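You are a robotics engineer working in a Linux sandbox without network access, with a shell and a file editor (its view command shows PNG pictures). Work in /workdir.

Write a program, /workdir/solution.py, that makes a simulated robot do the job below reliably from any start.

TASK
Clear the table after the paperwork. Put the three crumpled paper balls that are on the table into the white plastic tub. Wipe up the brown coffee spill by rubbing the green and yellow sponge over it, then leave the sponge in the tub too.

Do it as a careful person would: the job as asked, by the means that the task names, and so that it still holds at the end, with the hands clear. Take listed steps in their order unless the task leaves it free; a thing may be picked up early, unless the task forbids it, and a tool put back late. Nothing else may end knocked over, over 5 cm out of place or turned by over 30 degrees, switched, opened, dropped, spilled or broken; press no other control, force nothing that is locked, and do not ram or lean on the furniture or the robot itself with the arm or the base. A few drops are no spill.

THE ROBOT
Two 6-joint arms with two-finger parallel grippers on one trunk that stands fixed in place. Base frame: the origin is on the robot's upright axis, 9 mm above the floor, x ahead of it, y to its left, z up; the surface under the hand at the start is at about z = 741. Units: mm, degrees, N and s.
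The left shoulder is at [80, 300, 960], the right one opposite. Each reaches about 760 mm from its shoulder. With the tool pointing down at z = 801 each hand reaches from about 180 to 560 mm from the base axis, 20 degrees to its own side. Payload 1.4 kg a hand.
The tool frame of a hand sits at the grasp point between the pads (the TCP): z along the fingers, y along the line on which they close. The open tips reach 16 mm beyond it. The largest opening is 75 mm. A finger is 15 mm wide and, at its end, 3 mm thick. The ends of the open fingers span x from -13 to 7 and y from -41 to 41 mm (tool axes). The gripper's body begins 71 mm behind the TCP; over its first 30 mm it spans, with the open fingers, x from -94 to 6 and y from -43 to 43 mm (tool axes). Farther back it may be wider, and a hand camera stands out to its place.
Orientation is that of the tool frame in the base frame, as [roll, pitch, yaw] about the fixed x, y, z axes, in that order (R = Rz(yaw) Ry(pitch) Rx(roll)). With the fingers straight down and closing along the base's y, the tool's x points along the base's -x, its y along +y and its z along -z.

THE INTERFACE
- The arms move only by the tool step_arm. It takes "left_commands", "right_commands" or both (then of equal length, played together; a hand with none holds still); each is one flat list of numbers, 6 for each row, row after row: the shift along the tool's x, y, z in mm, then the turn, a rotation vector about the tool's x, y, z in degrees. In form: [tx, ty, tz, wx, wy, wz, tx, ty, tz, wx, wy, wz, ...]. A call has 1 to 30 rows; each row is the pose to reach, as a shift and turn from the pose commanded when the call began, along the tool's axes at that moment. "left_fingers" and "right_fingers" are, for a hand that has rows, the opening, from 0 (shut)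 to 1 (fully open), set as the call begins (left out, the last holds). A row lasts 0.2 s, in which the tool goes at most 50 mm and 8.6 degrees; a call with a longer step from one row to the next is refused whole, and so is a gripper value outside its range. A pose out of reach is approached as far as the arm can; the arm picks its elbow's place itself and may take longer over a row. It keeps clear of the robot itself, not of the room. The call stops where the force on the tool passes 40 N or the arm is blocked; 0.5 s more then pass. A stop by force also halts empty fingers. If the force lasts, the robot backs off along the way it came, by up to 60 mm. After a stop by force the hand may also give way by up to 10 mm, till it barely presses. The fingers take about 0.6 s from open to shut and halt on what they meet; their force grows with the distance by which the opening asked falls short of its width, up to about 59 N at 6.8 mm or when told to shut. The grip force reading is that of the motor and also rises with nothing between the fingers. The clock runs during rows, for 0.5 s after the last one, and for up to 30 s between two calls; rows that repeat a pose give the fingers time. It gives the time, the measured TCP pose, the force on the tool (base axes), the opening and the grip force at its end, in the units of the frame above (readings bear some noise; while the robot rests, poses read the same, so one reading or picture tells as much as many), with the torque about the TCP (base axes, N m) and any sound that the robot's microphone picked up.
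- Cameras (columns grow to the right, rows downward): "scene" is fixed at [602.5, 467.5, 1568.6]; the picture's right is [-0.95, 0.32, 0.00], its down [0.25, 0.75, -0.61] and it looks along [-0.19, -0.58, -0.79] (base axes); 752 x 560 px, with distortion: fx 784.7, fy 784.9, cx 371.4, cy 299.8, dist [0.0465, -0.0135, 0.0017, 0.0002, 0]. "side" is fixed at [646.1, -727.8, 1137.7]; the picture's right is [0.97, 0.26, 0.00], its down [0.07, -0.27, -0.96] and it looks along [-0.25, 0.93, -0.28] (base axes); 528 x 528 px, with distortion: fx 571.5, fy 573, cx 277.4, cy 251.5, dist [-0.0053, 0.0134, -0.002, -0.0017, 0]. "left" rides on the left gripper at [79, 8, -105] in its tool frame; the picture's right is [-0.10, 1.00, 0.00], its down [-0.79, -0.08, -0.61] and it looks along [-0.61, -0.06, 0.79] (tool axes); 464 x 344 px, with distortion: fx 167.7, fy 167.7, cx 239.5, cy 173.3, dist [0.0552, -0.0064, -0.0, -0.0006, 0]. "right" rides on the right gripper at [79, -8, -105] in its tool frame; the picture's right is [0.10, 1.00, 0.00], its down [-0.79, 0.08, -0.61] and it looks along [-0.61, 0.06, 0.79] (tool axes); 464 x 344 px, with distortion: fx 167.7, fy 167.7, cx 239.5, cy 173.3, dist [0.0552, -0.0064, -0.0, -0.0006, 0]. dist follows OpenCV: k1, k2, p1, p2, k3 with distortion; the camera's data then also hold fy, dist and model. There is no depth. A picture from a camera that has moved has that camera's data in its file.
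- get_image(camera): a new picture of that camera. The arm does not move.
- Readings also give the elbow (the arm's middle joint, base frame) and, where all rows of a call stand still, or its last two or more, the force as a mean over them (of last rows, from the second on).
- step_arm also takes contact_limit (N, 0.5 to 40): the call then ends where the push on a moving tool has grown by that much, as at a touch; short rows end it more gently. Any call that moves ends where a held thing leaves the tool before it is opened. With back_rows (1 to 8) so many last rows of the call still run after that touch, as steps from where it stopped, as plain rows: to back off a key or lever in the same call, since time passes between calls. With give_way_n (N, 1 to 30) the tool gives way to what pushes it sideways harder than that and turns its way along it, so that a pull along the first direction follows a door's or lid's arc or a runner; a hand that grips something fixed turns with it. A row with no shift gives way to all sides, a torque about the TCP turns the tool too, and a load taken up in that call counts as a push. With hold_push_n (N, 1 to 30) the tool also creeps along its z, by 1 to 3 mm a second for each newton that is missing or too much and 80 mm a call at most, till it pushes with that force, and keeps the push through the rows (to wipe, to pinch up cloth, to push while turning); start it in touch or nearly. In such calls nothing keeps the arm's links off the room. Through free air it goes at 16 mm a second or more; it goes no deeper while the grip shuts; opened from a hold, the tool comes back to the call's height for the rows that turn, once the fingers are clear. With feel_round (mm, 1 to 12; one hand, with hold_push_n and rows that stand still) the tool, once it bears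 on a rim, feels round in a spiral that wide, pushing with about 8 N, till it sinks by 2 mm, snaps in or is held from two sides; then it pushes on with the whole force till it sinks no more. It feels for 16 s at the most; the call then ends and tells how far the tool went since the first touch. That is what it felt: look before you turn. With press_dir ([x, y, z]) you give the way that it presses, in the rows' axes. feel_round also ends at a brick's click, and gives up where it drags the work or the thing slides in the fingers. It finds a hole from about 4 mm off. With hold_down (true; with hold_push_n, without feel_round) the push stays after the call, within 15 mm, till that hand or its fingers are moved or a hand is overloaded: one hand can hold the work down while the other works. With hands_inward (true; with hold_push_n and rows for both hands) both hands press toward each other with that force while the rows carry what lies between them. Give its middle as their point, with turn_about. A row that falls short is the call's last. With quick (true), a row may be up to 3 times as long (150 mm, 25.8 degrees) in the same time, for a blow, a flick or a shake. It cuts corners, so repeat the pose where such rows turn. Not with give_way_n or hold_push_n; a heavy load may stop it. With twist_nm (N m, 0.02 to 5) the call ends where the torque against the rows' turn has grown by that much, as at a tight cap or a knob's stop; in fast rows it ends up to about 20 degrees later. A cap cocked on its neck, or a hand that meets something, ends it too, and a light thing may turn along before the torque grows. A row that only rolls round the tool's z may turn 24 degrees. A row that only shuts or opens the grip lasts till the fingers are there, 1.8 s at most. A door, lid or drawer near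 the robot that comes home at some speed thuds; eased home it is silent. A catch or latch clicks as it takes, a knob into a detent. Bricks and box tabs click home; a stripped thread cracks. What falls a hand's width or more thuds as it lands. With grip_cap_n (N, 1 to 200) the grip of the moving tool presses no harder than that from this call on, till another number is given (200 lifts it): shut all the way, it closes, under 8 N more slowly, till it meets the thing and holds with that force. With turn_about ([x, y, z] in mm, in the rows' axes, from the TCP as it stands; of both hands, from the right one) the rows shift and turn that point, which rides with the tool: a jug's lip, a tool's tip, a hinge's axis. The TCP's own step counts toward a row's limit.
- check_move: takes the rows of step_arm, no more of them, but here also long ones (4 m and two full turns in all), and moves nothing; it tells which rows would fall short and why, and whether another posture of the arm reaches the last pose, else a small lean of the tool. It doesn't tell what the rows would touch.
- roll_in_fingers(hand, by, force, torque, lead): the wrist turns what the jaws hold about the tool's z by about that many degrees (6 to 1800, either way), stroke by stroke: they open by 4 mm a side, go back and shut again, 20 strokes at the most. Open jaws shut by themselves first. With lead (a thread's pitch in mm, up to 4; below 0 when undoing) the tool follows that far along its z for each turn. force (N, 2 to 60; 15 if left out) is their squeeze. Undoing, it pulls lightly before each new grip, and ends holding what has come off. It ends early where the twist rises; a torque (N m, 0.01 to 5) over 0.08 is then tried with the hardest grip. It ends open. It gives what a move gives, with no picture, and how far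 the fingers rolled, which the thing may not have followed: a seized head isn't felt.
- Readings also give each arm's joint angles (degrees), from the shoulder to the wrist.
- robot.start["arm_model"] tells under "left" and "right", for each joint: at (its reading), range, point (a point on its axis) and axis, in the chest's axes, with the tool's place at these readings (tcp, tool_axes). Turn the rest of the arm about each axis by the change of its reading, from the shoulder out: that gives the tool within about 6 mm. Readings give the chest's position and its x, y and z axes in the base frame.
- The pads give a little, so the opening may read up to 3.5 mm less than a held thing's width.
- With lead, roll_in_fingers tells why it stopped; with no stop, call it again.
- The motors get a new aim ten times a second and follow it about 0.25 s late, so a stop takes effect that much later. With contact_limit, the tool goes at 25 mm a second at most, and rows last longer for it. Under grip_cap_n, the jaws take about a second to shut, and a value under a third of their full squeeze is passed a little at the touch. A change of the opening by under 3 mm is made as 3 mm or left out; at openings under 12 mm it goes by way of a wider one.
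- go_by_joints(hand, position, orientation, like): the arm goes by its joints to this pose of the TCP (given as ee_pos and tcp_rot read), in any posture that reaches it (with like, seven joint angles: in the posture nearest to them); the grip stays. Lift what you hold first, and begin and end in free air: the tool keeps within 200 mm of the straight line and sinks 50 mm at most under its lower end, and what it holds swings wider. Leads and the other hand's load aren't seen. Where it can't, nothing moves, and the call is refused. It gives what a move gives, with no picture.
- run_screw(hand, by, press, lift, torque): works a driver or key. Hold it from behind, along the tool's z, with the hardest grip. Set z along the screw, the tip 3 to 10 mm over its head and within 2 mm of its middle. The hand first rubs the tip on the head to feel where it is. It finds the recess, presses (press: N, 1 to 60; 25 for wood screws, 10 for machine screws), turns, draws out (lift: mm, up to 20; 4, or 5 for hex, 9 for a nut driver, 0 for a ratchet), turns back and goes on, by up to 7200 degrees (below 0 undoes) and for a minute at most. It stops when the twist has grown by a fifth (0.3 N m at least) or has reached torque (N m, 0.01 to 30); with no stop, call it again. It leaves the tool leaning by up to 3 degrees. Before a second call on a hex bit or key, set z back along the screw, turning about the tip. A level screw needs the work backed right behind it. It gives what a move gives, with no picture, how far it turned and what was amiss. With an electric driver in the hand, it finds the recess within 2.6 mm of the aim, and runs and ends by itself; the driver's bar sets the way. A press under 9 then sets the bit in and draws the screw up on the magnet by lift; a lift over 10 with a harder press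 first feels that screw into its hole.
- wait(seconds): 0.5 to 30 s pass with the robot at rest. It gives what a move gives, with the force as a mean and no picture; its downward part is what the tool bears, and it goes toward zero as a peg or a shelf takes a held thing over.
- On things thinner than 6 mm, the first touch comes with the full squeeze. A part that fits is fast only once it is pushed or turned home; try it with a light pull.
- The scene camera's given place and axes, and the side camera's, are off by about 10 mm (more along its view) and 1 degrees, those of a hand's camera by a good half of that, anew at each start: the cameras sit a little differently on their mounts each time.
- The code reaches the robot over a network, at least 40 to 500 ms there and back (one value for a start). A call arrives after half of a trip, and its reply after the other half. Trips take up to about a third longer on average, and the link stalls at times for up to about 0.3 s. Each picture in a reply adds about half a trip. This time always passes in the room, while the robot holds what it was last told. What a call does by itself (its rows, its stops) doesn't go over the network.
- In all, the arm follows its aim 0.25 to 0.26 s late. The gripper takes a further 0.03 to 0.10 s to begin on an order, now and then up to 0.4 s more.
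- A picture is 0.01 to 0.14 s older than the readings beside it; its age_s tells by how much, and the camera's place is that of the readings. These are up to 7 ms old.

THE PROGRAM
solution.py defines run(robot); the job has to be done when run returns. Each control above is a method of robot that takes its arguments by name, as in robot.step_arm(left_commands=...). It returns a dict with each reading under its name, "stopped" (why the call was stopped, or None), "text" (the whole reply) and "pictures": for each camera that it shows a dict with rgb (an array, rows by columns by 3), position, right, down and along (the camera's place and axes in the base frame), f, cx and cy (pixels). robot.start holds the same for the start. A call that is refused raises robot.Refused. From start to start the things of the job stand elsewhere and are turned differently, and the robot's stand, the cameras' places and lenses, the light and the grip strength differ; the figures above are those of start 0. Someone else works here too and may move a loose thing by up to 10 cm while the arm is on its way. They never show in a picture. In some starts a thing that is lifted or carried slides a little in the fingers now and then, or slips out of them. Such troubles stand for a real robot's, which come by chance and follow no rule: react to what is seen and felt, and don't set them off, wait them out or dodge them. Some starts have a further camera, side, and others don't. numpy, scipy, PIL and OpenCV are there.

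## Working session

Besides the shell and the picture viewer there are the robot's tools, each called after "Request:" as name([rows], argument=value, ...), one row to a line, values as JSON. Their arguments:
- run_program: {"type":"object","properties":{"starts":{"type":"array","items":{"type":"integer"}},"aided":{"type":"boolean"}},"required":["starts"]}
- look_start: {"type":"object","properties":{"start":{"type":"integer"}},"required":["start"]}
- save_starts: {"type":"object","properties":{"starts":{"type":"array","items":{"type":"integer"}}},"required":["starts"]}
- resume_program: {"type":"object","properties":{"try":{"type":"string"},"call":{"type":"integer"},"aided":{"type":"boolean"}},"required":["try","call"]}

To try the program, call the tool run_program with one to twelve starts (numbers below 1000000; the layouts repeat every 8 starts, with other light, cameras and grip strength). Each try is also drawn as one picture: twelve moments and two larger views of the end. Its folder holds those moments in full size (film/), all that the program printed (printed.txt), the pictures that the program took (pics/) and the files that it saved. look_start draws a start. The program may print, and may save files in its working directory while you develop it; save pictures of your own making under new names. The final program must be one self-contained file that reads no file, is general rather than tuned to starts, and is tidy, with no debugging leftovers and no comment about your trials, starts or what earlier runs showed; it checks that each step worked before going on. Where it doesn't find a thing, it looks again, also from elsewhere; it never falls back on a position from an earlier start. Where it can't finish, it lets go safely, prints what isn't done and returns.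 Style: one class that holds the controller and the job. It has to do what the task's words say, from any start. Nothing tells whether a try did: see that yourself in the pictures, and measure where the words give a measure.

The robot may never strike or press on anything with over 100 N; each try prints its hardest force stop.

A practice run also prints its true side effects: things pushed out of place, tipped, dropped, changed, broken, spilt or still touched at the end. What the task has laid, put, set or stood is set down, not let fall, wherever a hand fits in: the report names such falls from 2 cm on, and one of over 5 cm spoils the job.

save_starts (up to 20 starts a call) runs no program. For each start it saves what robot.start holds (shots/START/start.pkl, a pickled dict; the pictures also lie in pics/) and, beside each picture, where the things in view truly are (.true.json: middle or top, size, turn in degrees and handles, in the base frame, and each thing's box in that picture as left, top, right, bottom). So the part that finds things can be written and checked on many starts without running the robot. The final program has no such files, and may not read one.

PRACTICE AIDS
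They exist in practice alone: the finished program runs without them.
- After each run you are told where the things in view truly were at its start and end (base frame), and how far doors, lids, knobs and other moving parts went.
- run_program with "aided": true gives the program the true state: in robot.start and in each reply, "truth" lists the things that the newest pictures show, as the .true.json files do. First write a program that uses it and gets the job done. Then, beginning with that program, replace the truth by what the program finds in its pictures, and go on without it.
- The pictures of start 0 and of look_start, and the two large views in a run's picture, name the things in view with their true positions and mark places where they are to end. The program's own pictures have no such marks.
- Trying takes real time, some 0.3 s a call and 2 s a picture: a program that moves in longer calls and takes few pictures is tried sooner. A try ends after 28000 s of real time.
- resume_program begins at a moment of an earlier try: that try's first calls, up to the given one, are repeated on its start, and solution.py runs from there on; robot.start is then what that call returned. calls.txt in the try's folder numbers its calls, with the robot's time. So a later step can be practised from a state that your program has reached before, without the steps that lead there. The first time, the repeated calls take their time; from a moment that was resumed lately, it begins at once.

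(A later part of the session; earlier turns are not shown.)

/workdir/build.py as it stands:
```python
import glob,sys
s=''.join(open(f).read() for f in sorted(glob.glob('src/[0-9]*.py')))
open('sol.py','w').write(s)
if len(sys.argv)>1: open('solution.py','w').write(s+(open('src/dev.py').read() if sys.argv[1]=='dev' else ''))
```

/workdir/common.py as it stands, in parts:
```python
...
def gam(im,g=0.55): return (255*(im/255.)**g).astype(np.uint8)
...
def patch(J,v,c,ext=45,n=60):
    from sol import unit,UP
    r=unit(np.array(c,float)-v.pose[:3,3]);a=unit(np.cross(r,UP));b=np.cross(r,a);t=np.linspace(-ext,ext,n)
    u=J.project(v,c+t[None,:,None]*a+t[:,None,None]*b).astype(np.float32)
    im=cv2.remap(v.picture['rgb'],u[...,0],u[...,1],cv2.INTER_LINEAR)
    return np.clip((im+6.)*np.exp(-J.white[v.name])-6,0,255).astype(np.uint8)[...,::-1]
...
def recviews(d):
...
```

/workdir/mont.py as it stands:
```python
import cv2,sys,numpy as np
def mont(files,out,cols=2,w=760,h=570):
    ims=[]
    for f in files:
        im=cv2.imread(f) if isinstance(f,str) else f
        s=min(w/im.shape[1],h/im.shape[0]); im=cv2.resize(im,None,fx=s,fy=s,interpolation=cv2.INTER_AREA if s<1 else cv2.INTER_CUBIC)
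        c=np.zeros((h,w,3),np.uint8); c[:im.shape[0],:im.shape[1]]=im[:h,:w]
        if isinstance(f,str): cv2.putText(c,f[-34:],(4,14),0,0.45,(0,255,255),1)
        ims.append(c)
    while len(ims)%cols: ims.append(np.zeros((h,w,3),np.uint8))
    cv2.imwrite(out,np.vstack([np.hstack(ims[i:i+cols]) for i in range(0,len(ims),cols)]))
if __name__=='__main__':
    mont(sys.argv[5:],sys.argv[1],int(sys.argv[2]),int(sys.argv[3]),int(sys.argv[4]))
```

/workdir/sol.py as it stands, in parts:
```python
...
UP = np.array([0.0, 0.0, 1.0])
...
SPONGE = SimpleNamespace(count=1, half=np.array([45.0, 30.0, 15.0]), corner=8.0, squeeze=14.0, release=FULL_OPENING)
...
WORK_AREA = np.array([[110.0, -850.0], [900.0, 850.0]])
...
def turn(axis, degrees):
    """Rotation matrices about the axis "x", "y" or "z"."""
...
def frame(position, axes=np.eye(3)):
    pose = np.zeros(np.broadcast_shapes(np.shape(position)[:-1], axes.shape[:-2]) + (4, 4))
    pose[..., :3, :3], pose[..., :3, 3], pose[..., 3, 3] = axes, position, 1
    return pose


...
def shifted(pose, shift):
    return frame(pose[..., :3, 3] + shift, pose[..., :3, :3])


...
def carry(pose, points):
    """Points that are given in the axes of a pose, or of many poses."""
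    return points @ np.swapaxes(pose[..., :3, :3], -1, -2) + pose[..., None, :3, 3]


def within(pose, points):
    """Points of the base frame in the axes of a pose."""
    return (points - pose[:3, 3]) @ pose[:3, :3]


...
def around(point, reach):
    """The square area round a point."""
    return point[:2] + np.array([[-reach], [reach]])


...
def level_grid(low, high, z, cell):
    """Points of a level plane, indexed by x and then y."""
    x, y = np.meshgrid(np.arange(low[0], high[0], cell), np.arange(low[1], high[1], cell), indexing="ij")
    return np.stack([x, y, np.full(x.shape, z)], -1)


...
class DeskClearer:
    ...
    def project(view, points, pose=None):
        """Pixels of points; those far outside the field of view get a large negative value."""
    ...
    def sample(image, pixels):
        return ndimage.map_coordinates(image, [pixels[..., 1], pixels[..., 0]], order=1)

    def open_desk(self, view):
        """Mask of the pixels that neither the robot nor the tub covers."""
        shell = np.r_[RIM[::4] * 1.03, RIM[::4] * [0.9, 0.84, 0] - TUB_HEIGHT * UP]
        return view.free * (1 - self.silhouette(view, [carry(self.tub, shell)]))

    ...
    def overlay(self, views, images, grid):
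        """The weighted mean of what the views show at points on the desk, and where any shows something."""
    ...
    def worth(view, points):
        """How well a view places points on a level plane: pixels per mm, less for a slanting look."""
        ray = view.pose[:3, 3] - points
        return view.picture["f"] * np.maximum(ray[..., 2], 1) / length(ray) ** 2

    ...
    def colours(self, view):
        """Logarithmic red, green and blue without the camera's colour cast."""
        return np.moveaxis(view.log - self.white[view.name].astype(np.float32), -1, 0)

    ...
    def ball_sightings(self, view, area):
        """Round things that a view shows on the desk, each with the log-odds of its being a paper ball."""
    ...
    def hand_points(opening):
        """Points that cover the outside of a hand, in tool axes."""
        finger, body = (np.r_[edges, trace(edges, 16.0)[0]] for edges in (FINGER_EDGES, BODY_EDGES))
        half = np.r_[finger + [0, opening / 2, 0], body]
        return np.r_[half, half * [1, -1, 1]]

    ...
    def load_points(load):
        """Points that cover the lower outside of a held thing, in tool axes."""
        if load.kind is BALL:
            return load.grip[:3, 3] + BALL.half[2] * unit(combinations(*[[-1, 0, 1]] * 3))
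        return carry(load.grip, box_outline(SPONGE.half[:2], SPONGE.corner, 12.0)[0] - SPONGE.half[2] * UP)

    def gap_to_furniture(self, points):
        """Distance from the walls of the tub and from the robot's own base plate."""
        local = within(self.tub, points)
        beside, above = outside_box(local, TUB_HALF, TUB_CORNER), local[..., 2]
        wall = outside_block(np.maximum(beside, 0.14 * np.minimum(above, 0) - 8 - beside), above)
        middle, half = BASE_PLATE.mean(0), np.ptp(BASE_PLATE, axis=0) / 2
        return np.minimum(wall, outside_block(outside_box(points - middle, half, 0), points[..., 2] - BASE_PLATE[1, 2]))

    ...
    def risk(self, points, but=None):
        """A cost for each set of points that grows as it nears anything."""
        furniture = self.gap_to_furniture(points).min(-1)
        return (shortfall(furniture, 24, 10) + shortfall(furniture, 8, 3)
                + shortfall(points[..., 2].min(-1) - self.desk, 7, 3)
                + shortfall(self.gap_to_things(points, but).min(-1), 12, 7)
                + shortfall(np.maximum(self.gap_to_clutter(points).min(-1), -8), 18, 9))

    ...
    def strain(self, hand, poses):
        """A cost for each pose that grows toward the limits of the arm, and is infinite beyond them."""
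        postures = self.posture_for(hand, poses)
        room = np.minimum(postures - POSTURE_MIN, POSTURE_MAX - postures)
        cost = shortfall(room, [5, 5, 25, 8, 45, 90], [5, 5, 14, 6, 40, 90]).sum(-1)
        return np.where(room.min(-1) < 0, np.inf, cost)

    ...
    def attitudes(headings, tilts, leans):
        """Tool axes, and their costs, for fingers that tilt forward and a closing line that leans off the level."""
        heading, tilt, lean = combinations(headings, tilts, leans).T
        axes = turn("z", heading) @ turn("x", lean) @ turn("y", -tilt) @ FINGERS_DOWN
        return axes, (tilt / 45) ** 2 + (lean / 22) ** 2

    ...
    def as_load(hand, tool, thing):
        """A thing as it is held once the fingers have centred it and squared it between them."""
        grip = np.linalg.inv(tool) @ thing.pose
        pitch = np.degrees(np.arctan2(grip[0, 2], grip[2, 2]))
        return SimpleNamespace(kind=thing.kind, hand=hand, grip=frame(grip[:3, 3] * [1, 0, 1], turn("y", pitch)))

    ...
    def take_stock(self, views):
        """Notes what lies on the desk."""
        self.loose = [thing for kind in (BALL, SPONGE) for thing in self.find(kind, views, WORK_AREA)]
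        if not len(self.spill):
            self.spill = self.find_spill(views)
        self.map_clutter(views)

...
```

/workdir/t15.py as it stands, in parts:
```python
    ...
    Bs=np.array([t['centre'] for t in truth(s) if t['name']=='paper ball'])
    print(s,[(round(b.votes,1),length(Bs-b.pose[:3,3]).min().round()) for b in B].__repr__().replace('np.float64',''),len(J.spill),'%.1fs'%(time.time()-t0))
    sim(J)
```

View /workdir/runs/019_start253377/film.png

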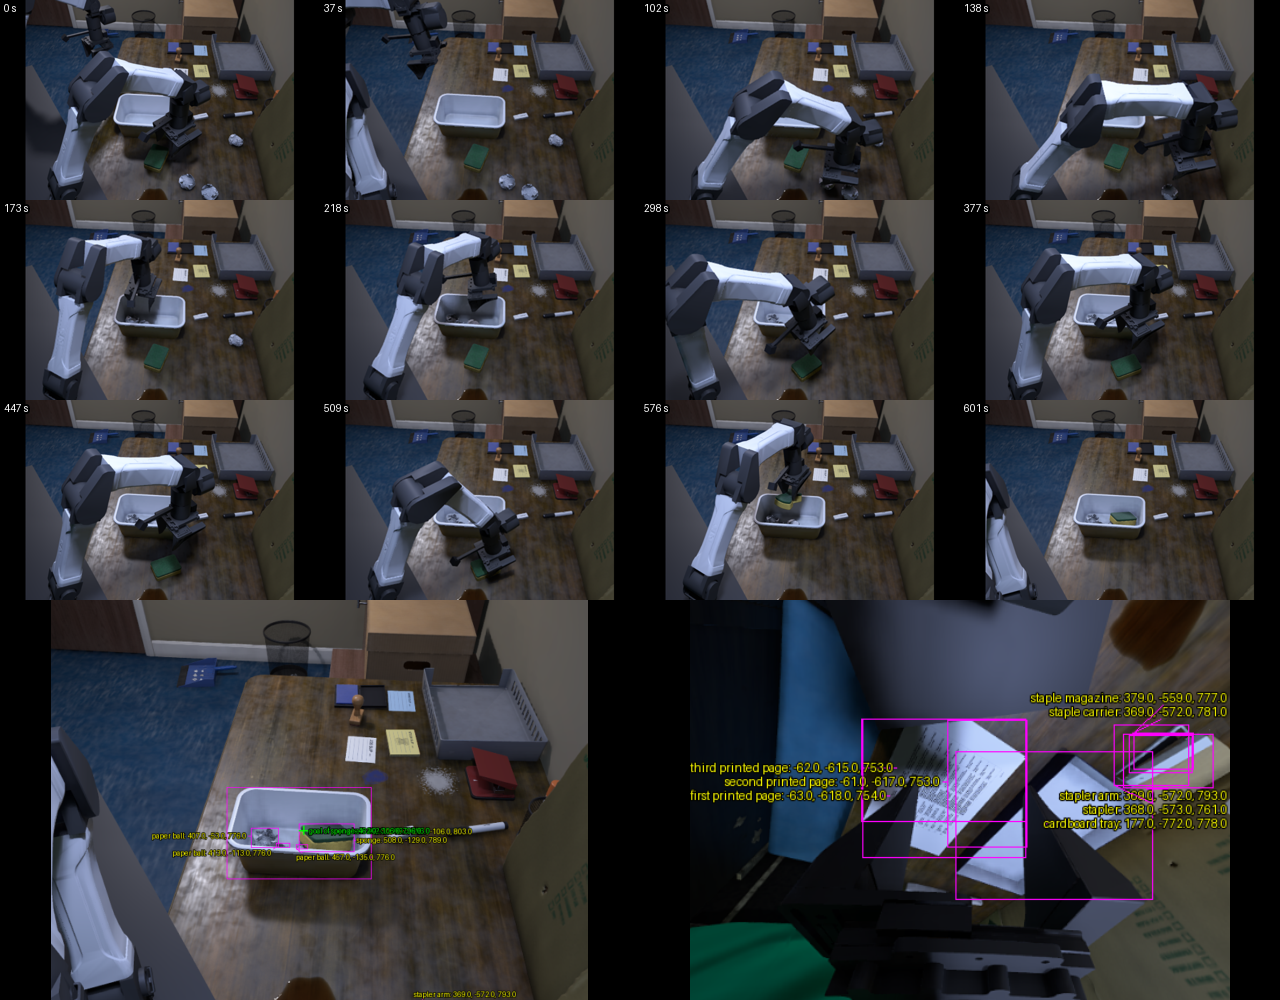

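```bash
cd /workdir && cp solution.py final_v1.py && python build.py dev && cat src/dev.py; sed -n '80,140p' common.py; cat t39.py
```

```text
# ---- development recorder
import pickle, time, traceback
np.set_printoptions(precision=1, suppress=True, linewidth=200)
_LOG = []
def _say(*a):
    _LOG.append(' '.join(str(x) for x in a))
def _fmt(x):
    if isinstance(x, SimpleNamespace):
        d = vars(x)
        if 'count' in d: return 'kind%d' % x.count
        if 'log' in d: return 'v:' + x.name
        o = ('B' if x.kind is BALL else 'S') if 'kind' in d else ''
        if 'hand' in d: o += x.hand[0]
        if d.get('pose') is not None: o += _fmt(x.pose)
        if 'grip' in d: o += 'g' + _fmt(x.grip[:3, 3])
        return o + ''.join(' %s=%.1f' % (k, d[k]) for k in ('cost', 'total', 'votes', 'score') if k in d)
    if isinstance(x, np.ndarray):
        if x.shape == (4, 4): return '(%.0f %.0f %.0f|%.0f t%.0f)' % (*x[:3, 3], np.degrees(np.arctan2(-x[0, 1], x[1, 1])), np.degrees(np.arccos(min(1, abs(x[2, 2])))))
        return str(x.round(0).astype(int)) if x.size <= 6 and x.ndim == 1 else 'arr%s' % (x.shape,)
    if isinstance(x, (list, tuple)): return '[' + ', '.join(map(_fmt, x[:5])) + ']'
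    if callable(x): return ''
    return '%.1f' % x if isinstance(x, float) else str(x)
class _Rec:
    def __init__(s, robot):
        s.r = robot; s.start = robot.start; s.Refused = robot.Refused; s.calls = []
    def __getattr__(s, name):
        def f(**kw):
            r = getattr(s.r, name)(**kw)
            s.calls.append((name, kw, {k: v for k, v in r.items() if k != 'pictures'}))
            n = len(s.calls)
            extra = [k + ':' + str(v)[:150] for k, v in r.items() if v and k not in s.start and k != 'truth' and 'joints allow' not in k and 'mean force' not in k]
            if r.get('stopped') or extra: _say('   #%d' % n, 'STOP' if r.get('stopped') else '', r.get('stopped') or '', *extra)
            return r
        return f
def _wrap(name):
    f = getattr(DeskClearer, name)
    def g(self, *a, **k):
        n0 = len(self.robot.calls)
        r = f(self, *a, **k); x = ''
        if name == 'set_fingers': x = 'w=%.1f f=%.1f tool %s trail %s F%s' % (self.opening(a[0]), self.reading[a[0] + '_grasp_force'], _fmt(self.tool(a[0])), _fmt((self.aim[a[0]] - self.read_pose(a[0]))[:3, 3]), self.reading[a[0] + '_contact_force'])
        if name in ('track_tub', 'calibrate'): x = _fmt(self.tub)
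        if name == 'calibrate': x += str({h: self.error[h].round(1).tolist() for h in HANDS})
        if name == 'take_stock': x = _fmt(self.loose) + (_fmt(self.spill.mean(0)) if self.spill is not None else '')
        if name == 'look': x = 'pic%d' % sum(c[0] == 'get_image' for c in self.robot.calls); a = ()
        if name == 'pick_up': x = _fmt(self.held)
        if name == 'plan_grasp' and a[2].__name__ == '<lambda>': return r
        _say('#%d-%d' % (n0, len(self.robot.calls)), name, *map(_fmt, a), '->', _fmt(r), x)
        return r
    setattr(DeskClearer, name, g)
for _n in 'set_fingers track_tub calibrate take_stock refind close_look pick_up set_down relay plan_grasp stow wipe rub balls_in_tub count_in_tub coffee_left slide_tub plan_tub_shift'.split():
    if hasattr(DeskClearer, _n): _wrap(_n)
def run(robot):
    rec = _Rec(robot); t = time.process_time()
    try: DeskClearer(rec).run()
    except Exception: _say(traceback.format_exc()); print(traceback.format_exc()[-600:])
    pickle.dump(({k: v for k, v in robot.start.items()}, rec.calls), open('rec.pkl', 'wb'))
    open('log.txt', 'w').write('\n'.join(_LOG) + '\n')
    print('calls', len(rec.calls), 'cpu %.0f' % (time.process_time() - t))
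    "calibrated controller and all views of a recorded run (cached calibration)"
    from sol import DeskClearer,SimpleNamespace,HANDS,WORK_AREA
    S,C=loadrec(d);J=DeskClearer(SimpleNamespace(start=S));V=[]
    n0=int([l for l in open(d+'/log.txt') if ' calibrate ' in l][-1][1:].split('-')[0])
    for n,c in enumerate(C,1):
        if c[0]=='get_image': v=J.make_view(c[1]['camera'],loadpic(c[2]['file']));v.n=n;v.truth=c[2].get('truth');v.file=c[2]['file'];V.append(v)
        elif 'left_ee_pos' in c[2]: J.reading=c[2]
    V0=[v for v in V if v.n<=n0][-20:]
    if os.path.exists(d+'/cal.pkl'): J.tub,J.desk,J.error,J.white,J.mount=pickle.load(open(d+'/cal.pkl','rb'))
    else:
        J.tub=J.spot_tub([v for v in V0 if v.name not in HANDS] if n0<40 else V0[-20:]).pose
        for h in HANDS: J.calibrate_mount(h,[v for v in V0 if v.name==h])
        for v in V0: J.place_view(v)
        J.calibrate(V0);pickle.dump((J.tub,J.desk,J.error,J.white,J.mount),open(d+'/cal.pkl','wb'))
    for v in V: J.place_view(v)
    return J,V,V0
def world(s):
    "controller whose map is the truth of a start"
    from sol import DeskClearer,SimpleNamespace,frame,turn,BALL,SPONGE,level_grid,WORK_AREA,outside_box,within
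    J=DeskClearer(SimpleNamespace(start=start(s)));G=level_grid(*WORK_AREA,0,4.);J.clutter=np.full(G.shape[:2],500.)
    for t in truth(s):
        P=frame(np.array(t.get('centre',[0,0,0]),float),turn('z',t.get('yaw',0)))
        if t['name']=='white tub': J.desk=P[2,3]-50;P[2,3]+=47;J.tub=P
        elif t['name']=='paper ball': J.loose.append(SimpleNamespace(kind=BALL,pose=frame(P[:3,3]),size=t['size']))
        elif t['name']=='sponge': J.loose.append(SimpleNamespace(kind=SPONGE,pose=P))
        elif 'size' in t and 'page' not in t['name']: J.clutter=np.minimum(J.clutter,outside_box(within(P,G),np.array(t['size'])/2,0))
    return J
# votes of true and false balls in every stock-taking of some runs
from common import *
from sol import *
from mont import mont
import sys,re
from multiprocessing import Pool
def f(d):
    J,V,V0=recviews(d);out=[];I=[]
    for k,n in enumerate(int(m[1]) for l in open(d+'/log.txt') if (m:=re.match(r'#\d+-(\d+) take_stock',l))):
        W=V0 if k==0 else [v for v in V if n-20<v.n<=n][-6-len(J.fixed_cameras):]
        J.tub_home=J.tub;J.track_tub(W[:2])
        B=[np.array(t['centre']) for v in W for t in v.truth or [] if t['name']=='paper ball'];o=[]
        for b in J.find_balls(W,WORK_AREA):
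            c=b.pose[:3,3];ok=min(length(q-c) for q in B)<40
            o.append('%s%.1f'%('' if ok else 'FP%s:'%c[:2].astype(int),b.votes))
            if not ok:
                for v in sorted(W,key=lambda v:-J.worth(v,c)*J.sample(v.free,J.project(v,c[None]))[0])[:3]: I.append(gam(patch(J,v,c,80,80),.7))
        out.append(' '.join(o))
    return d[5:]+' '+' | '.join(out),I
D=sorted(sum((glob.glob('runs/'+a+'*') for a in sys.argv[1:]),[]))
with Pool(2) as p: R=p.map(f,D)
print('\n'.join(r[0] for r in R));I=sum((r[1] for r in R),[])
if I: mont(I,'v/a.png',9,130,130)
```

Request:
run_program(starts=[253377,640206,41722], aided=true)

```text
start 253377: the program ran to its end; ended at 600 s after 323 calls; force stops 0; side effects: sponge was laid on the spill, not wiped over it; picture: runs/020_start253377/film.png
truly, at the start (base frame, mm): paper ball middle [459.0, -466.0, 773.0], turned -58.0 degrees; white tub middle [462.0, -106.0, 803.0], turned 142.0 degrees; paper ball middle [422.0, -396.0, 774.0], turned 139.0 degrees; paper ball middle [689.0, -362.0, 773.0], turned 102.0 degrees; sponge middle [389.0, -259.0, 769.0]; staple magazine middle [379.0, -559.0, 777.0], slid to 0.0 (shut 0.0, open 60.0); stapler arm middle [369.0, -572.0, 793.0], turned to -0.0 degrees (shut 0.0, open 5.0); staple carrier middle [369.0, -572.0, 781.0], turned to -0.0 degrees (shut 0.0, open 10.0); stapler middle [368.0, -573.0, 761.0], turned 141.0 degrees; eraser middle [665.0, -184.0, 759.0], turned 162.0 degrees; marker pen middle [806.0, -264.0, 762.0], turned 157.0 degrees; loose job slip middle [778.0, 103.0, 753.0], its own corners [[784.0, 167.0, 753.0], [716.0, 87.0, 753.0], [772.0, 39.0, 753.0], [840.0, 119.0, 753.0]], 100% lying open
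truly, at the end (base frame, mm): paper ball middle [418.0, -112.0, 776.0], turned -58.0 degrees; white tub middle [462.0, -106.0, 803.0], turned 142.0 degrees; paper ball middle [398.0, -52.0, 777.0], turned 153.0 degrees; paper ball middle [463.0, -135.0, 776.0], turned 74.0 degrees; sponge middle [509.0, -133.0, 790.0]; third printed page middle [-62.0, -615.0, 753.0], its own corners [[133.0, -544.0, 753.0], [-35.0, -408.0, 753.0], [-258.0, -686.0, 756.0], [-90.0, -821.0, 754.0]], 100% lying open; second printed page middle [-61.0, -617.0, 753.0], its own corners [[135.0, -548.0, 753.0], [-32.0, -411.0, 753.0], [-258.0, -686.0, 757.0], [-91.0, -823.0, 755.0]], 100% lying open; first printed page middle [-63.0, -618.0, 754.0], its own corners [[133.0, -548.0, 754.0], [-34.0, -411.0, 754.0], [-259.0, -688.0, 757.0], [-92.0, -824.0, 755.0]], 100% lying open; stapler arm middle [369.0, -572.0, 793.0], turned to -0.0 degrees (shut 0.0, open 5.0); staple carrier middle [369.0, -572.0, 781.0], turned to -0.0 degrees (shut 0.0, open 10.0); cardboard tray middle [177.0, -772.0, 778.0], turned 142.0 degrees; staple magazine middle [379.0, -559.0, 777.0], slid to 0.0 (shut 0.0, open 60.0); stapler middle [368.0, -573.0, 761.0], turned 141.0 degrees
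truly, parts that move: staple magazine slides from 0 (shut) to 60 (open) mm: 0 at the start, 0 to 0 on the way, 0 at the end; stapler arm turns from 0 (shut) to 5 (open) degrees: -0 at the start, -0 to -0 on the way, -0 at the end; staple carrier turns from 0 (shut) to 10 (open) degrees: -0 at the start, -0 to -0 on the way, -0 at the end; punch lever turns from 0 (shut) to 17 (open) degrees: -0 at the start, -0 to -0 on the way, -0 at the end; punch pins slides from 0 (shut) to 9 (open) mm: -0 at the start, -0 to -0 on the way, -0 at the end
Not done: the coffee wiped up
calls 323 cpu 62

start 640206: the program ran to its end; ended at 594 s after 240 calls; force stops 0; side effects: none; picture: runs/020_start640206/film.png
truly, at the start (base frame, mm): paper ball middle [662.0, -24.0, 774.0], turned 160.0 degrees; white tub middle [433.0, 224.0, 803.0], turned -177.0 degrees; paper ball middle [713.0, 71.0, 774.0], turned -124.0 degrees; paper ball middle [538.0, 78.0, 773.0], turned 145.0 degrees; sponge middle [403.0, 40.0, 770.0]; third printed page middle [379.0, -505.0, 753.0], its own corners [[478.0, -322.0, 753.0], [262.0, -332.0, 753.0], [280.0, -688.0, 757.0], [495.0, -677.0, 755.0]], 100% lying open; second printed page middle [381.0, -506.0, 754.0], its own corners [[482.0, -324.0, 754.0], [267.0, -332.0, 754.0], [280.0, -688.0, 757.0], [496.0, -680.0, 755.0]], 100% lying open; first printed page middle [380.0, -507.0, 754.0], its own corners [[481.0, -325.0, 754.0], [265.0, -334.0, 754.0], [280.0, -690.0, 758.0], [496.0, -680.0, 756.0]], 100% lying open; eraser middle [637.0, 301.0, 759.0], turned -157.0 degrees; stapler arm middle [673.0, -186.0, 793.0], turned to -0.0 degrees (shut 0.0, open 5.0); staple carrier middle [673.0, -187.0,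 781.0], turned to -0.0 degrees (shut 0.0, open 10.0); stapler middle [673.0, -187.0, 761.0], turned -177.0 degrees; staple magazine middle [672.0, -170.0, 777.0], slid to 0.0 (shut 0.0, open 60.0); cardboard tray middle [662.0, -463.0, 778.0], turned -177.0 degrees; loose job slip middle [530.0, 590.0, 754.0], its own corners [[492.0, 642.0, 753.0], [494.0, 537.0, 753.0], [568.0, 538.0, 753.0], [566.0, 643.0, 754.0]], 100% lying open; marker pen middle [795.0, 335.0, 762.0], turned -162.0 degrees
truly, at the end (base frame, mm): paper ball middle [662.0, -24.0, 774.0], turned 160.0 degrees; white tub middle [433.0, 224.0, 803.0], turned -177.0 degrees; paper ball middle [399.0, 235.0, 780.0], turned 175.0 degrees; paper ball middle [354.0, 219.0, 776.0], turned -73.0 degrees; sponge middle [486.0, 226.0, 773.0]; third printed page middle [379.0, -505.0, 753.0], its own corners [[478.0, -322.0, 753.0], [262.0, -332.0, 753.0], [280.0, -688.0, 757.0], [495.0, -677.0, 755.0]], 100% lying open; first printed page middle [380.0, -507.0, 754.0], its own corners [[481.0, -325.0, 754.0], [265.0, -334.0, 754.0], [280.0, -690.0, 758.0], [496.0, -680.0, 756.0]], 100% lying open; second printed page middle [381.0, -506.0, 754.0], its own corners [[482.0, -324.0, 754.0], [267.0, -332.0, 754.0], [280.0, -688.0, 757.0], [496.0, -680.0, 755.0]], 100% lying open
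truly, parts that move: stapler arm turns from 0 (shut) to 5 (open) degrees: -0 at the start, -0 to -0 on the way, -0 at the end; staple carrier turns from 0 (shut) to 10 (open) degrees: -0 at the start, -0 to -0 on the way, -0 at the end; staple magazine slides from 0 (shut) to 60 (open) mm: 0 at the start, 0 to 0 on the way, 0 at the end; punch lever turns from 0 (shut) to 17 (open) degrees: -0 at the start, -0 to -0 on the way, -0 at the end; punch pins slides from 0 (shut) to 9 (open) mm: -0 at the start, -0 to -0 on the way, -0 at the end
Not done: the three paper balls in the tub
calls 240 cpu 55

start 41722: the program ran to its end; ended at 532 s after 204 calls; force stops 0; side effects: none; picture: runs/020_start41722/film.png
truly, at the start (base frame, mm): paper ball middle [590.0, -141.0, 775.0], turned 120.0 degrees; white tub middle [413.0, 119.0, 805.0], turned -174.0 degrees; paper ball middle [628.0, 84.0, 776.0], turned -92.0 degrees; paper ball middle [634.0, 6.0, 775.0], turned -98.0 degrees; sponge middle [349.0, -172.0, 771.0]; loose job slip middle [494.0, 489.0, 756.0], its own corners [[454.0, 539.0, 755.0], [461.0, 434.0, 755.0], [535.0, 439.0, 755.0], [528.0, 544.0, 755.0]], 100% lying open; eraser middle [613.0, 205.0, 761.0], turned -154.0 degrees; stapler arm middle [671.0, -280.0, 795.0], turned to -0.0 degrees (shut 0.0, open 5.0); staple carrier middle [671.0, -281.0, 783.0], turned to -0.0 degrees (shut 0.0, open 10.0); staple magazine middle [669.0, -264.0, 779.0], slid to 0.0 (shut 0.0, open 60.0); stapler middle [671.0, -281.0, 763.0], turned -175.0 degrees; slip pad middle [596.0, 530.0, 759.0], turned -79.0 degrees; third printed page middle [391.0, -611.0, 755.0], its own corners [[482.0, -424.0, 755.0], [267.0, -444.0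, 755.0], [300.0, -798.0, 759.0], [515.0, -778.0, 757.0]], 100% lying open; second printed page middle [393.0, -612.0, 756.0], its own corners [[486.0, -426.0, 756.0], [271.0, -444.0, 756.0], [300.0, -798.0, 759.0], [515.0, -781.0, 757.0]], 100% lying open; rubber stamp middle [466.0, 617.0, 794.0], turned -94.0 degrees; first printed page middle [392.0, -614.0, 756.0], its own corners [[484.0, -427.0, 756.0], [269.0, -446.0, 756.0], [300.0, -800.0, 760.0], [515.0, -782.0, 758.0]], 100% lying open
truly, at the end (base frame, mm): paper ball middle [321.0, 113.0, 778.0], turned 99.0 degrees; white tub middle [406.0, 118.0, 805.0], turned -177.0 degrees; paper ball middle [377.0, 149.0, 779.0], turned -115.0 degrees; paper ball middle [379.0, 81.0, 778.0], turned -70.0 degrees; sponge middle [462.0, 119.0, 774.0]
truly, parts that move: stapler arm turns from 0 (shut) to 5 (open) degrees: -0 at the start, -0 to -0 on the way, -0 at the end; staple carrier turns from 0 (shut) to 10 (open) degrees: -0 at the start, -0 to -0 on the way, -0 at the end; staple magazine slides from 0 (shut) to 60 (open) mm: 0 at the start, 0 to 0 on the way, 0 at the end; punch lever turns from 0 (shut) to 17 (open) degrees: -0 at the start, -0 to -0 on the way, -0 at the end; punch pins slides from 0 (shut) to 9 (open) mm: -0 at the start, -0 to -0 on the way, -0 at the end
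The desk is cleared.
calls 204 cpu 63
```

```bash
cd /workdir && ./lg 020_start253377 170 | grep 'calibrate\|take_stock'; ./lg 020_start253377 170 | sed -n '/stow kind3/,$p' | head -16; echo; ./lg 020_start640206 170 | sed '/stow kind3/q' | grep -v 'fing\|set_down'; echo;  ./ev 020_start41722
```

```text
#35 calibrate -> {'scene', 'left', 'right'} (457 -109 850|141 t0){'left': [1.5, -0.2, -0.5, 2.5, -0.8, 0.6], 'right': [-2.4, -1.0, -0.9, 0.2, 2.1, 3.0]}
#35 take_stock -> None [B(667 -352 774) v10.2, B(409 -391 774) v7.6, B(448 -465 775) v2.6, S(384 -260 768|34 t0)][ 283 -378 753]
#113 stow kind3 -> True 
#113 plan r(385 -259 778|34 t30) c2.9 T13.4 
#113 plan l cinf Tinf 
#116 refind [right, scene] -> S(384 -259 768|35 t0) 
#116 plan r(385 -258 778|35 t30) c3.2 T13.6 
#119 close_look right S(384 -259 768|35 t0) -> (383 -262 768|35 t0) 
#124 fing right 0 14.0 w=35.0 f=8.9 tool (385 -261 777|35 t30) trail [-4 1 -3] F[0.6, -0.5, 2.2]
#126 pick_up right S(384 -260 768|34 t0) -> True Srg[6 0 7]
#133 set_down (392 -310 778|-11 t30) 20 -> S(393 -311 772|-10 t0) v5.0 
#133 relay [ 283 -378 753] -> None 
#133 plan r(393 -312 782|-10 t20) c0.2 T10.6 
#133 plan l cinf Tinf 
#136 refind [right, scene] -> S(394 -310 768|169 t0) 
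#136 plan r(394 -310 778|-11 t20) c0.2 T10.6 
#139 close_look right S(394 -310 768|169 t0) -> (395 -310 768|169 t0) 
#144 fing right 0 14.0 w=37.8 f=8.5 tool (396 -311 776|-11 t21) trail [-3 1 -2] F[0.0, 0.5, 2.2]

#35 calibrate -> {'scene', 'right', 'side', 'left'} (431 219 846|3 t0){'left': [2.3, -5.6, -3.6, 0.7, -0.3, -0.7], 'right': [-2.3, 5.7, 3.6, -0.8, 0.5, -3.1]}
#35 take_stock -> None [B(529 71 771) v17.6, B(699 65 770) v14.4, B(647 -27 770) v7.8, S(401 36 764|141 t0)][480 -97 749]
#35 plan l(531 73 774|-136 t15) c0.9 T0.7 
#35 plan r(532 79 774|68 t45) c1.0 T10.0 
#35 plan l(708 60 773|-30 t56) c3.2 T3.7 
#35 plan r(694 76 790|60 t65) c23.6 T27.2 
#35 plan r(654 -21 773|35 t52) c1.3 T10.3 
#35 plan l(657 -28 773|-9 t56) c1.9 T2.4 
#38 refind [left, scene] -> B(533 70 771) v8.4 
#38 plan l(536 73 774|-136 t20) c1.1 T0.8 
#41 close_look left B(533 70 771) v8.4 -> (541 75 770) 
#48 pick_up left B(529 71 771) v17.6 -> True Blg[-4 0 -2]
#60 plan l(709 63 773|-10 t56) c2.2 T5.1 
#60 plan r(694 76 790|60 t65) c23.6 T28.6 
#60 plan r(654 -21 773|35 t52) c1.3 T10.3 
#60 plan l(655 -31 773|-29 t54) c1.6 T4.3 
#63 refind [left, scene] -> None 
#63 pick_up left B(647 -27 770) v7.8 -> False None
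#63 plan l(709 63 773|-10 t56) c2.2 T5.1 
#63 plan r(694 76 790|60 t65) c16.9 T22.0 
#66 refind [left, scene] -> B(706 67 771) v7.2 
#66 plan l(716 65 779|-10 t58) c2.7 T5.0 
#69 close_look left B(706 67 771) v7.2 -> (707 65 773) 
#76 pick_up left B(699 65 770) v14.4 -> True Blg[ 8 0 -7]
#91 balls_in_tub left -> 2 
#91 count_in_tub kind3 -> 2 
#110 take_stock -> None [B(639 -26 771) v1.9, S(400 38 764|133 t0)][480 -97 749]
#110 plan r(647 -22 774|25 t50) c1.2 T10.2 
#110 plan l(647 -31 774|-29 t54) c1.4 T5.0 
#114 refind [left, scene] -> None 
#114 pick_up left B(639 -26 771) v1.9 -> False None
#117 balls_in_tub left -> 2 
#117 count_in_tub kind3 -> 2 
#136 take_stock -> None [B(638 -25 771) v1.6, S(400 39 764|133 t0)][480 -97 749]
#136 plan r(646 -21 774|25 t50) c1.2 T10.2 
#136 plan l(647 -30 774|-29 t54) c1.4 T5.0 
#140 refind [right, scene] -> None 
#140 pick_up right B(638 -25 771) v1.6 -> False None
#145 balls_in_tub left -> 2 
#145 count_in_tub kind3 -> 2 
#164 take_stock -> None [B(639 -24 771) v2.8, S(401 38 764|133 t0)][480 -97 749]
#164 plan r(648 -20 774|25 t50) c1.2 T10.2 
#164 plan l(648 -29 774|-29 t54) c1.4 T5.0 
#164 plan_tub_shift [B(639 -24 771) v2.8] -> None 
#168 refind [right, scene] -> None 
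#168 pick_up right B(639 -24 771) v2.8 -> False None
#173 balls_in_tub left -> 2 
#173 count_in_tub kind3 -> 2 
#173 stow kind3 -> False 

#102 pick_up left B(627 85 776) -> False None #115 slide_tub (333 123 851|5 t0) -> None  #143 count_in_tub kind3 -> 4  #172 cof(0, 3)  #189 count_in_tub kind1 -> 1  #202 slide_tub (412 122 851|5 t0) -> None  
```

```bash
cd /workdir && python build.py && cat > t43.py <<'E'
from common import *
from sol import *
from mont import mont
import sol
np.set_printoptions(precision=2,suppress=True,linewidth=200)
J,V,V0=recviews('runs/020_start640206');c=np.array([659.,-28,770]);I=[]
class W:
    def __init__(s,w): s.w=w;s.log=[]
    def __matmul__(s,t): s.log.append(np.array(t));return s.w@t
sol.BALL_TRAIT_WEIGHTS=w=W(sol.BALL_TRAIT_WEIGHTS)
for v in V:
    if v.n>170 or J.sample(J.open_desk(v),J.project(v,c[None]))[0]<.99 or J.worth(v,c)<.2: continue
    w.log=[];S=J.ball_sightings(v,around(c,45))
    print(v.n,v.name,'%.2f'%J.worth(v,c),[(s.middle[:2].round(),round(s.odds,1),t[:5]) for s,t in zip(S,w.log)])
    im=cv2.resize(gam(patch(J,v,c,70,70),.7),(160,160));cv2.putText(im,'%d %s'%(v.n,v.name),(2,12),0,.4,(0,255,255));I.append(im)
mont(I,'v/a.png',10,160,160)
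J,V,V0=recviews('runs/020_start253377');J.take_stock(V0);print(len(J.spill),J.spill.min(0),J.spill.max(0))
G=level_grid(*WORK_AREA,J.desk+10,4.);im=np.stack([J.overlay(V0,[np.exp(J.colours(v)[k]) for v in V0],G)[0] for k in (2,1,0)],-1);im=gam(np.clip(im,0,255),.6)
im2=im.copy();im2[J.clutter<0]=(0,0,255);q=((J.spill[:,:2]-WORK_AREA[0])/4).astype(int);im2[q[:,0],q[:,1]]=(0,255,255)
cv2.imwrite('v/b.png',cv2.resize(np.vstack([im,im2]),None,fx=2.2,fy=2.2))
E
python t43.py | sed 's/array//g; s/np.float64//g'
```

```text
6 side 0.39 [(([656., -12.]), (3.7), ([ 0.81,  0.09, -3.65,  0.05,  0.6 ]))]
14 left 0.25 [(([646., -32.]), (4.2), ([ 0.9 ,  0.12, -3.84,  0.05,  0.6 ]))]
16 left 0.22 [(([647., -14.]), (4.9), ([ 0.95,  0.24, -3.39,  0.06,  0.6 ]))]
31 right 0.20 [(([645., -32.]), (5.2), ([ 0.87,  0.12, -3.46,  0.03,  0.6 ]))]
37 left 0.28 [(([650., -25.]), (4.1), ([ 0.9 ,  0.2 , -3.6 ,  0.05,  0.6 ]))]
41 left 0.55 [(([661., -28.]), (3.8), ([ 0.85,  0.2 , -3.39,  0.06,  0.6 ]))]
62 left 0.34 [(([655., -28.]), (4.4), ([ 0.9 ,  0.19, -3.56,  0.04,  0.6 ]))]
65 left 0.33 [(([658., -25.]), (4.9), ([ 0.91,  0.24, -3.29,  0.04,  0.6 ]))]
94 side 0.39 [(([658.,  -8.]), (4.1), ([ 0.82,  0.07, -3.62,  0.05,  0.6 ]))]
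113 left 0.33 [(([654., -29.]), (5.0), ([ 0.9 ,  0.19, -3.37,  0.04,  0.6 ]))]
120 side 0.39 [(([658.,  -8.]), (3.9), ([ 0.82,  0.07, -3.66,  0.05,  0.6 ]))]
139 right 0.37 [(([650., -22.]), (3.7), ([ 0.85,  0.14, -3.78,  0.04,  0.6 ]))]
148 side 0.39 [(([658.,  -8.]), (4.0), ([ 0.82,  0.08, -3.62,  0.05,  0.6 ]))]
167 right 0.37 [(([650., -22.]), (5.0), ([ 0.86,  0.08, -3.6 ,  0.03,  0.6 ]))]
631 [ 230.   -418.    752.53] [ 329.   -340.    752.53]
```

View /workdir/v/a.png

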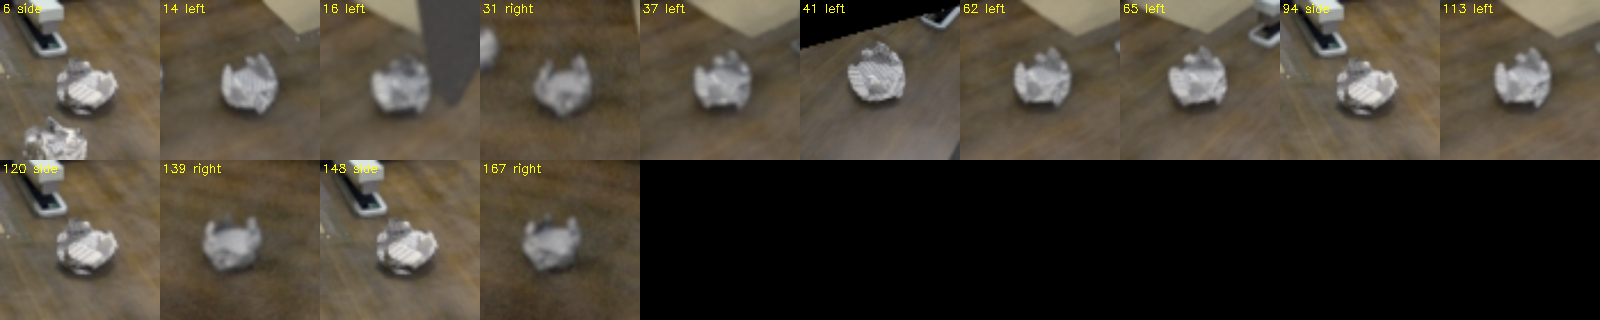

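View /workdir/v/b.png

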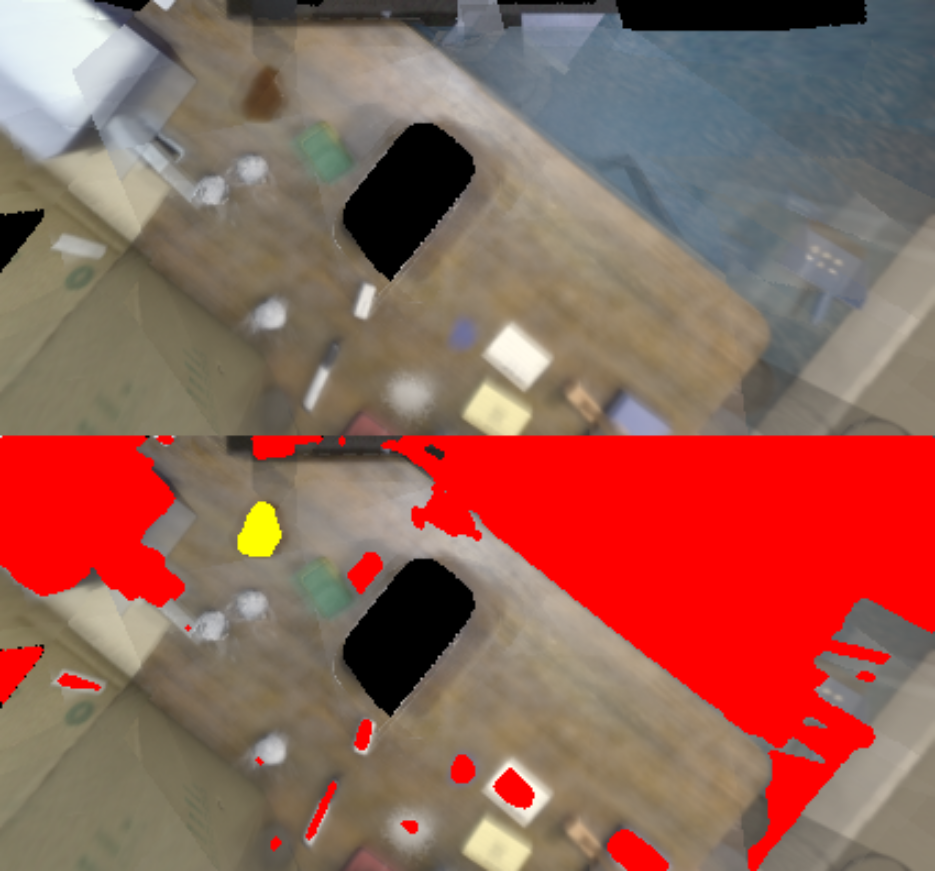

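```bash
cd /workdir && cat > t44.py <<'E'
from common import *
from sol import *
import sol
np.set_printoptions(precision=1,suppress=True,linewidth=200)
J,V,V0=recviews('runs/020_start640206');c=np.array([659.,-28,770])
for v in V:
    if v.name=='scene' and v.n<170: print(v.n,'%.2f'%J.worth(v,c),[(s.middle[:2].round().tolist(),round(float(s.odds),1),J.project(v,s.middle[None])[0].round().tolist()) for s in J.ball_sightings(v,around(c,60))],end='; ')
print()
J,V,V0=recviews('runs/020_start253377');J.take_stock(V0);J.loose=[]
def plan(load,stain,inset,over):
    points = np.r_[J.hand_points(60), J.load_points(load) + 8 * load.grip[:3, 2]];best=(np.inf,)
    for yaw in range(0, 360, 10):
        middle = frame(stain.mean(0) + SPONGE.half[2] * UP, turn("z", yaw));local = within(middle, stain)
        low, high = local.min(0) - [-inset, over, 0], local.max(0) + [-inset, over, 0]
        lanes = np.linspace(low[0], high[0], int(abs(high[0] - low[0]) / 35) + 2)
        poses = middle @ frame(np.array([(x, y, 0) for x in lanes for y in (low[1], high[1], low[1])])) @ np.linalg.inv(load.grip)
        st=J.strain(load.hand, shifted(poses, -15 * UP));cost = (st + J.risk(carry(poses, points))).max()
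        best=min(best,(cost,yaw,st.max(),J.gap_to_furniture(carry(poses,points)).min()))
    return '%6.1f y%3d s%4.1f g%3.0f'%best if len(best)>1 else 'inf'
for tilt in range(-40,41,10):
    S=SimpleNamespace(kind=SPONGE,pose=frame(np.zeros(3)));L=J.as_load('right',frame([0,0,10],J.attitudes([0],[tilt],[0])[0][0]),S)
    print('%3d'%tilt,' | '.join(plan(L,J.spill,*o) for o in [(10,28),(20,12),(30,-4),(30,28),(10,-4)]))
E
python t44.py; grep -h take_stock runs/0{09,1}*/log.txt | sed 's/.*\]\[/[/' | awk '{gsub(/[\[\]]/,""); print int($1/15+.5)*15, int($2/15)*15}' | sort -n | uniq | tr '\n' ';'
```

```text
5 0.64 [([656.0, -14.0], -9.2, [520.0, 554.0]), ([710.0, 28.0], -12.8, [573.0, 534.0])]; 38 0.64 [([656.0, -13.0], -9.1, [520.0, 553.0]), ([711.0, 28.0], -13.1, [574.0, 535.0])]; 51 0.64 [([655.0, -16.0], -7.8, [518.0, 555.0]), ([708.0, 28.0], -11.5, [571.0, 534.0])]; 54 0.64 [([656.0, -14.0], -9.0, [520.0, 553.0]), ([710.0, 28.0], -12.7, [573.0, 535.0])]; 63 0.64 [([657.0, -13.0], -9.0, [520.0, 553.0])]; 66 0.64 [([657.0, -14.0], -9.0, [520.0, 553.0]), ([710.0, 28.0], -13.1, [574.0, 535.0])]; 79 0.64 [([655.0, -16.0], -8.0, [519.0, 555.0])]; 82 0.64 [([656.0, -13.0], -9.1, [520.0, 553.0])]; 91 0.64 [([658.0, -12.0], -6.6, [522.0, 553.0])]; 93 0.64 [([657.0, -13.0], -9.3, [521.0, 553.0])]; 114 0.64 [([656.0, -13.0], -7.7, [520.0, 553.0])]; 117 0.64 [([658.0, -13.0], -7.1, [521.0, 553.0])]; 119 0.64 [([657.0, -13.0], -8.7, [521.0, 553.0])]; 140 0.64 [([657.0, -13.0], -8.9, [521.0, 553.0])]; 145 0.64 [([657.0, -14.0], -7.5, [521.0, 554.0])]; 147 0.64 [([657.0, -13.0], -9.4, [521.0, 553.0])]; 168 0.64 [([657.0, -13.0], -8.8, [521.0, 553.0])]; 
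-40    2.7 y  0 s 0.1 g 23 |    2.5 y350 s 0.0 g 27 |    2.5 y  0 s 0.0 g 43 |    2.5 y  0 s 0.0 g 43 |    2.5 y  0 s 0.0 g 23
-30    0.0 y  0 s 0.0 g 23 |    0.0 y  0 s 0.0 g 33 |    0.0 y  0 s 0.0 g 43 |    0.0 y  0 s 0.0 g 43 |    0.0 y  0 s 0.0 g 23
-20    0.0 y  0 s 0.0 g 23 |    0.0 y  0 s 0.0 g 33 |    0.0 y  0 s 0.0 g 42 |    0.0 y  0 s 0.0 g 42 |    0.0 y  0 s 0.0 g 23
-10    2.9 y  0 s 0.0 g  7 |    2.1 y  0 s 0.0 g 10 |    0.5 y  0 s 0.0 g 17 |    0.5 y  0 s 0.0 g 17 |    1.3 y 60 s 0.3 g 14
  0   34.5 y350 s 0.0 g -7 |   14.2 y 60 s 0.8 g -0 |    1.3 y 60 s 0.4 g 15 |   25.3 y  0 s 0.0 g -4 |    2.9 y 60 s 0.6 g  9
 10  109.4 y 50 s 1.7 g-20 |   29.8 y 60 s 1.2 g -5 |    1.8 y 60 s 0.7 g 13 |   71.2 y 60 s 1.6 g-14 |    4.8 y270 s 1.2 g  6
 20  136.4 y 50 s 2.4 g-24 |   36.0 y260 s 1.9 g -7 |    3.1 y260 s 1.4 g 10 |   82.2 y 50 s 2.1 g-16 |    4.1 y260 s 1.4 g  7
 30  128.3 y260 s 2.8 g-22 |   29.1 y260 s 2.1 g -5 |    2.9 y260 s 1.6 g 12 |   92.5 y 50 s 2.8 g-18 |    3.8 y260 s 1.6 g  9
 40  159.5 y270 s 3.9 g-26 |   50.6 y270 s 3.0 g-10 |    3.1 y260 s 1.8 g 13 |  150.6 y 50 s 3.3 g-25 |    6.0 y270 s 2.3 g  6
```

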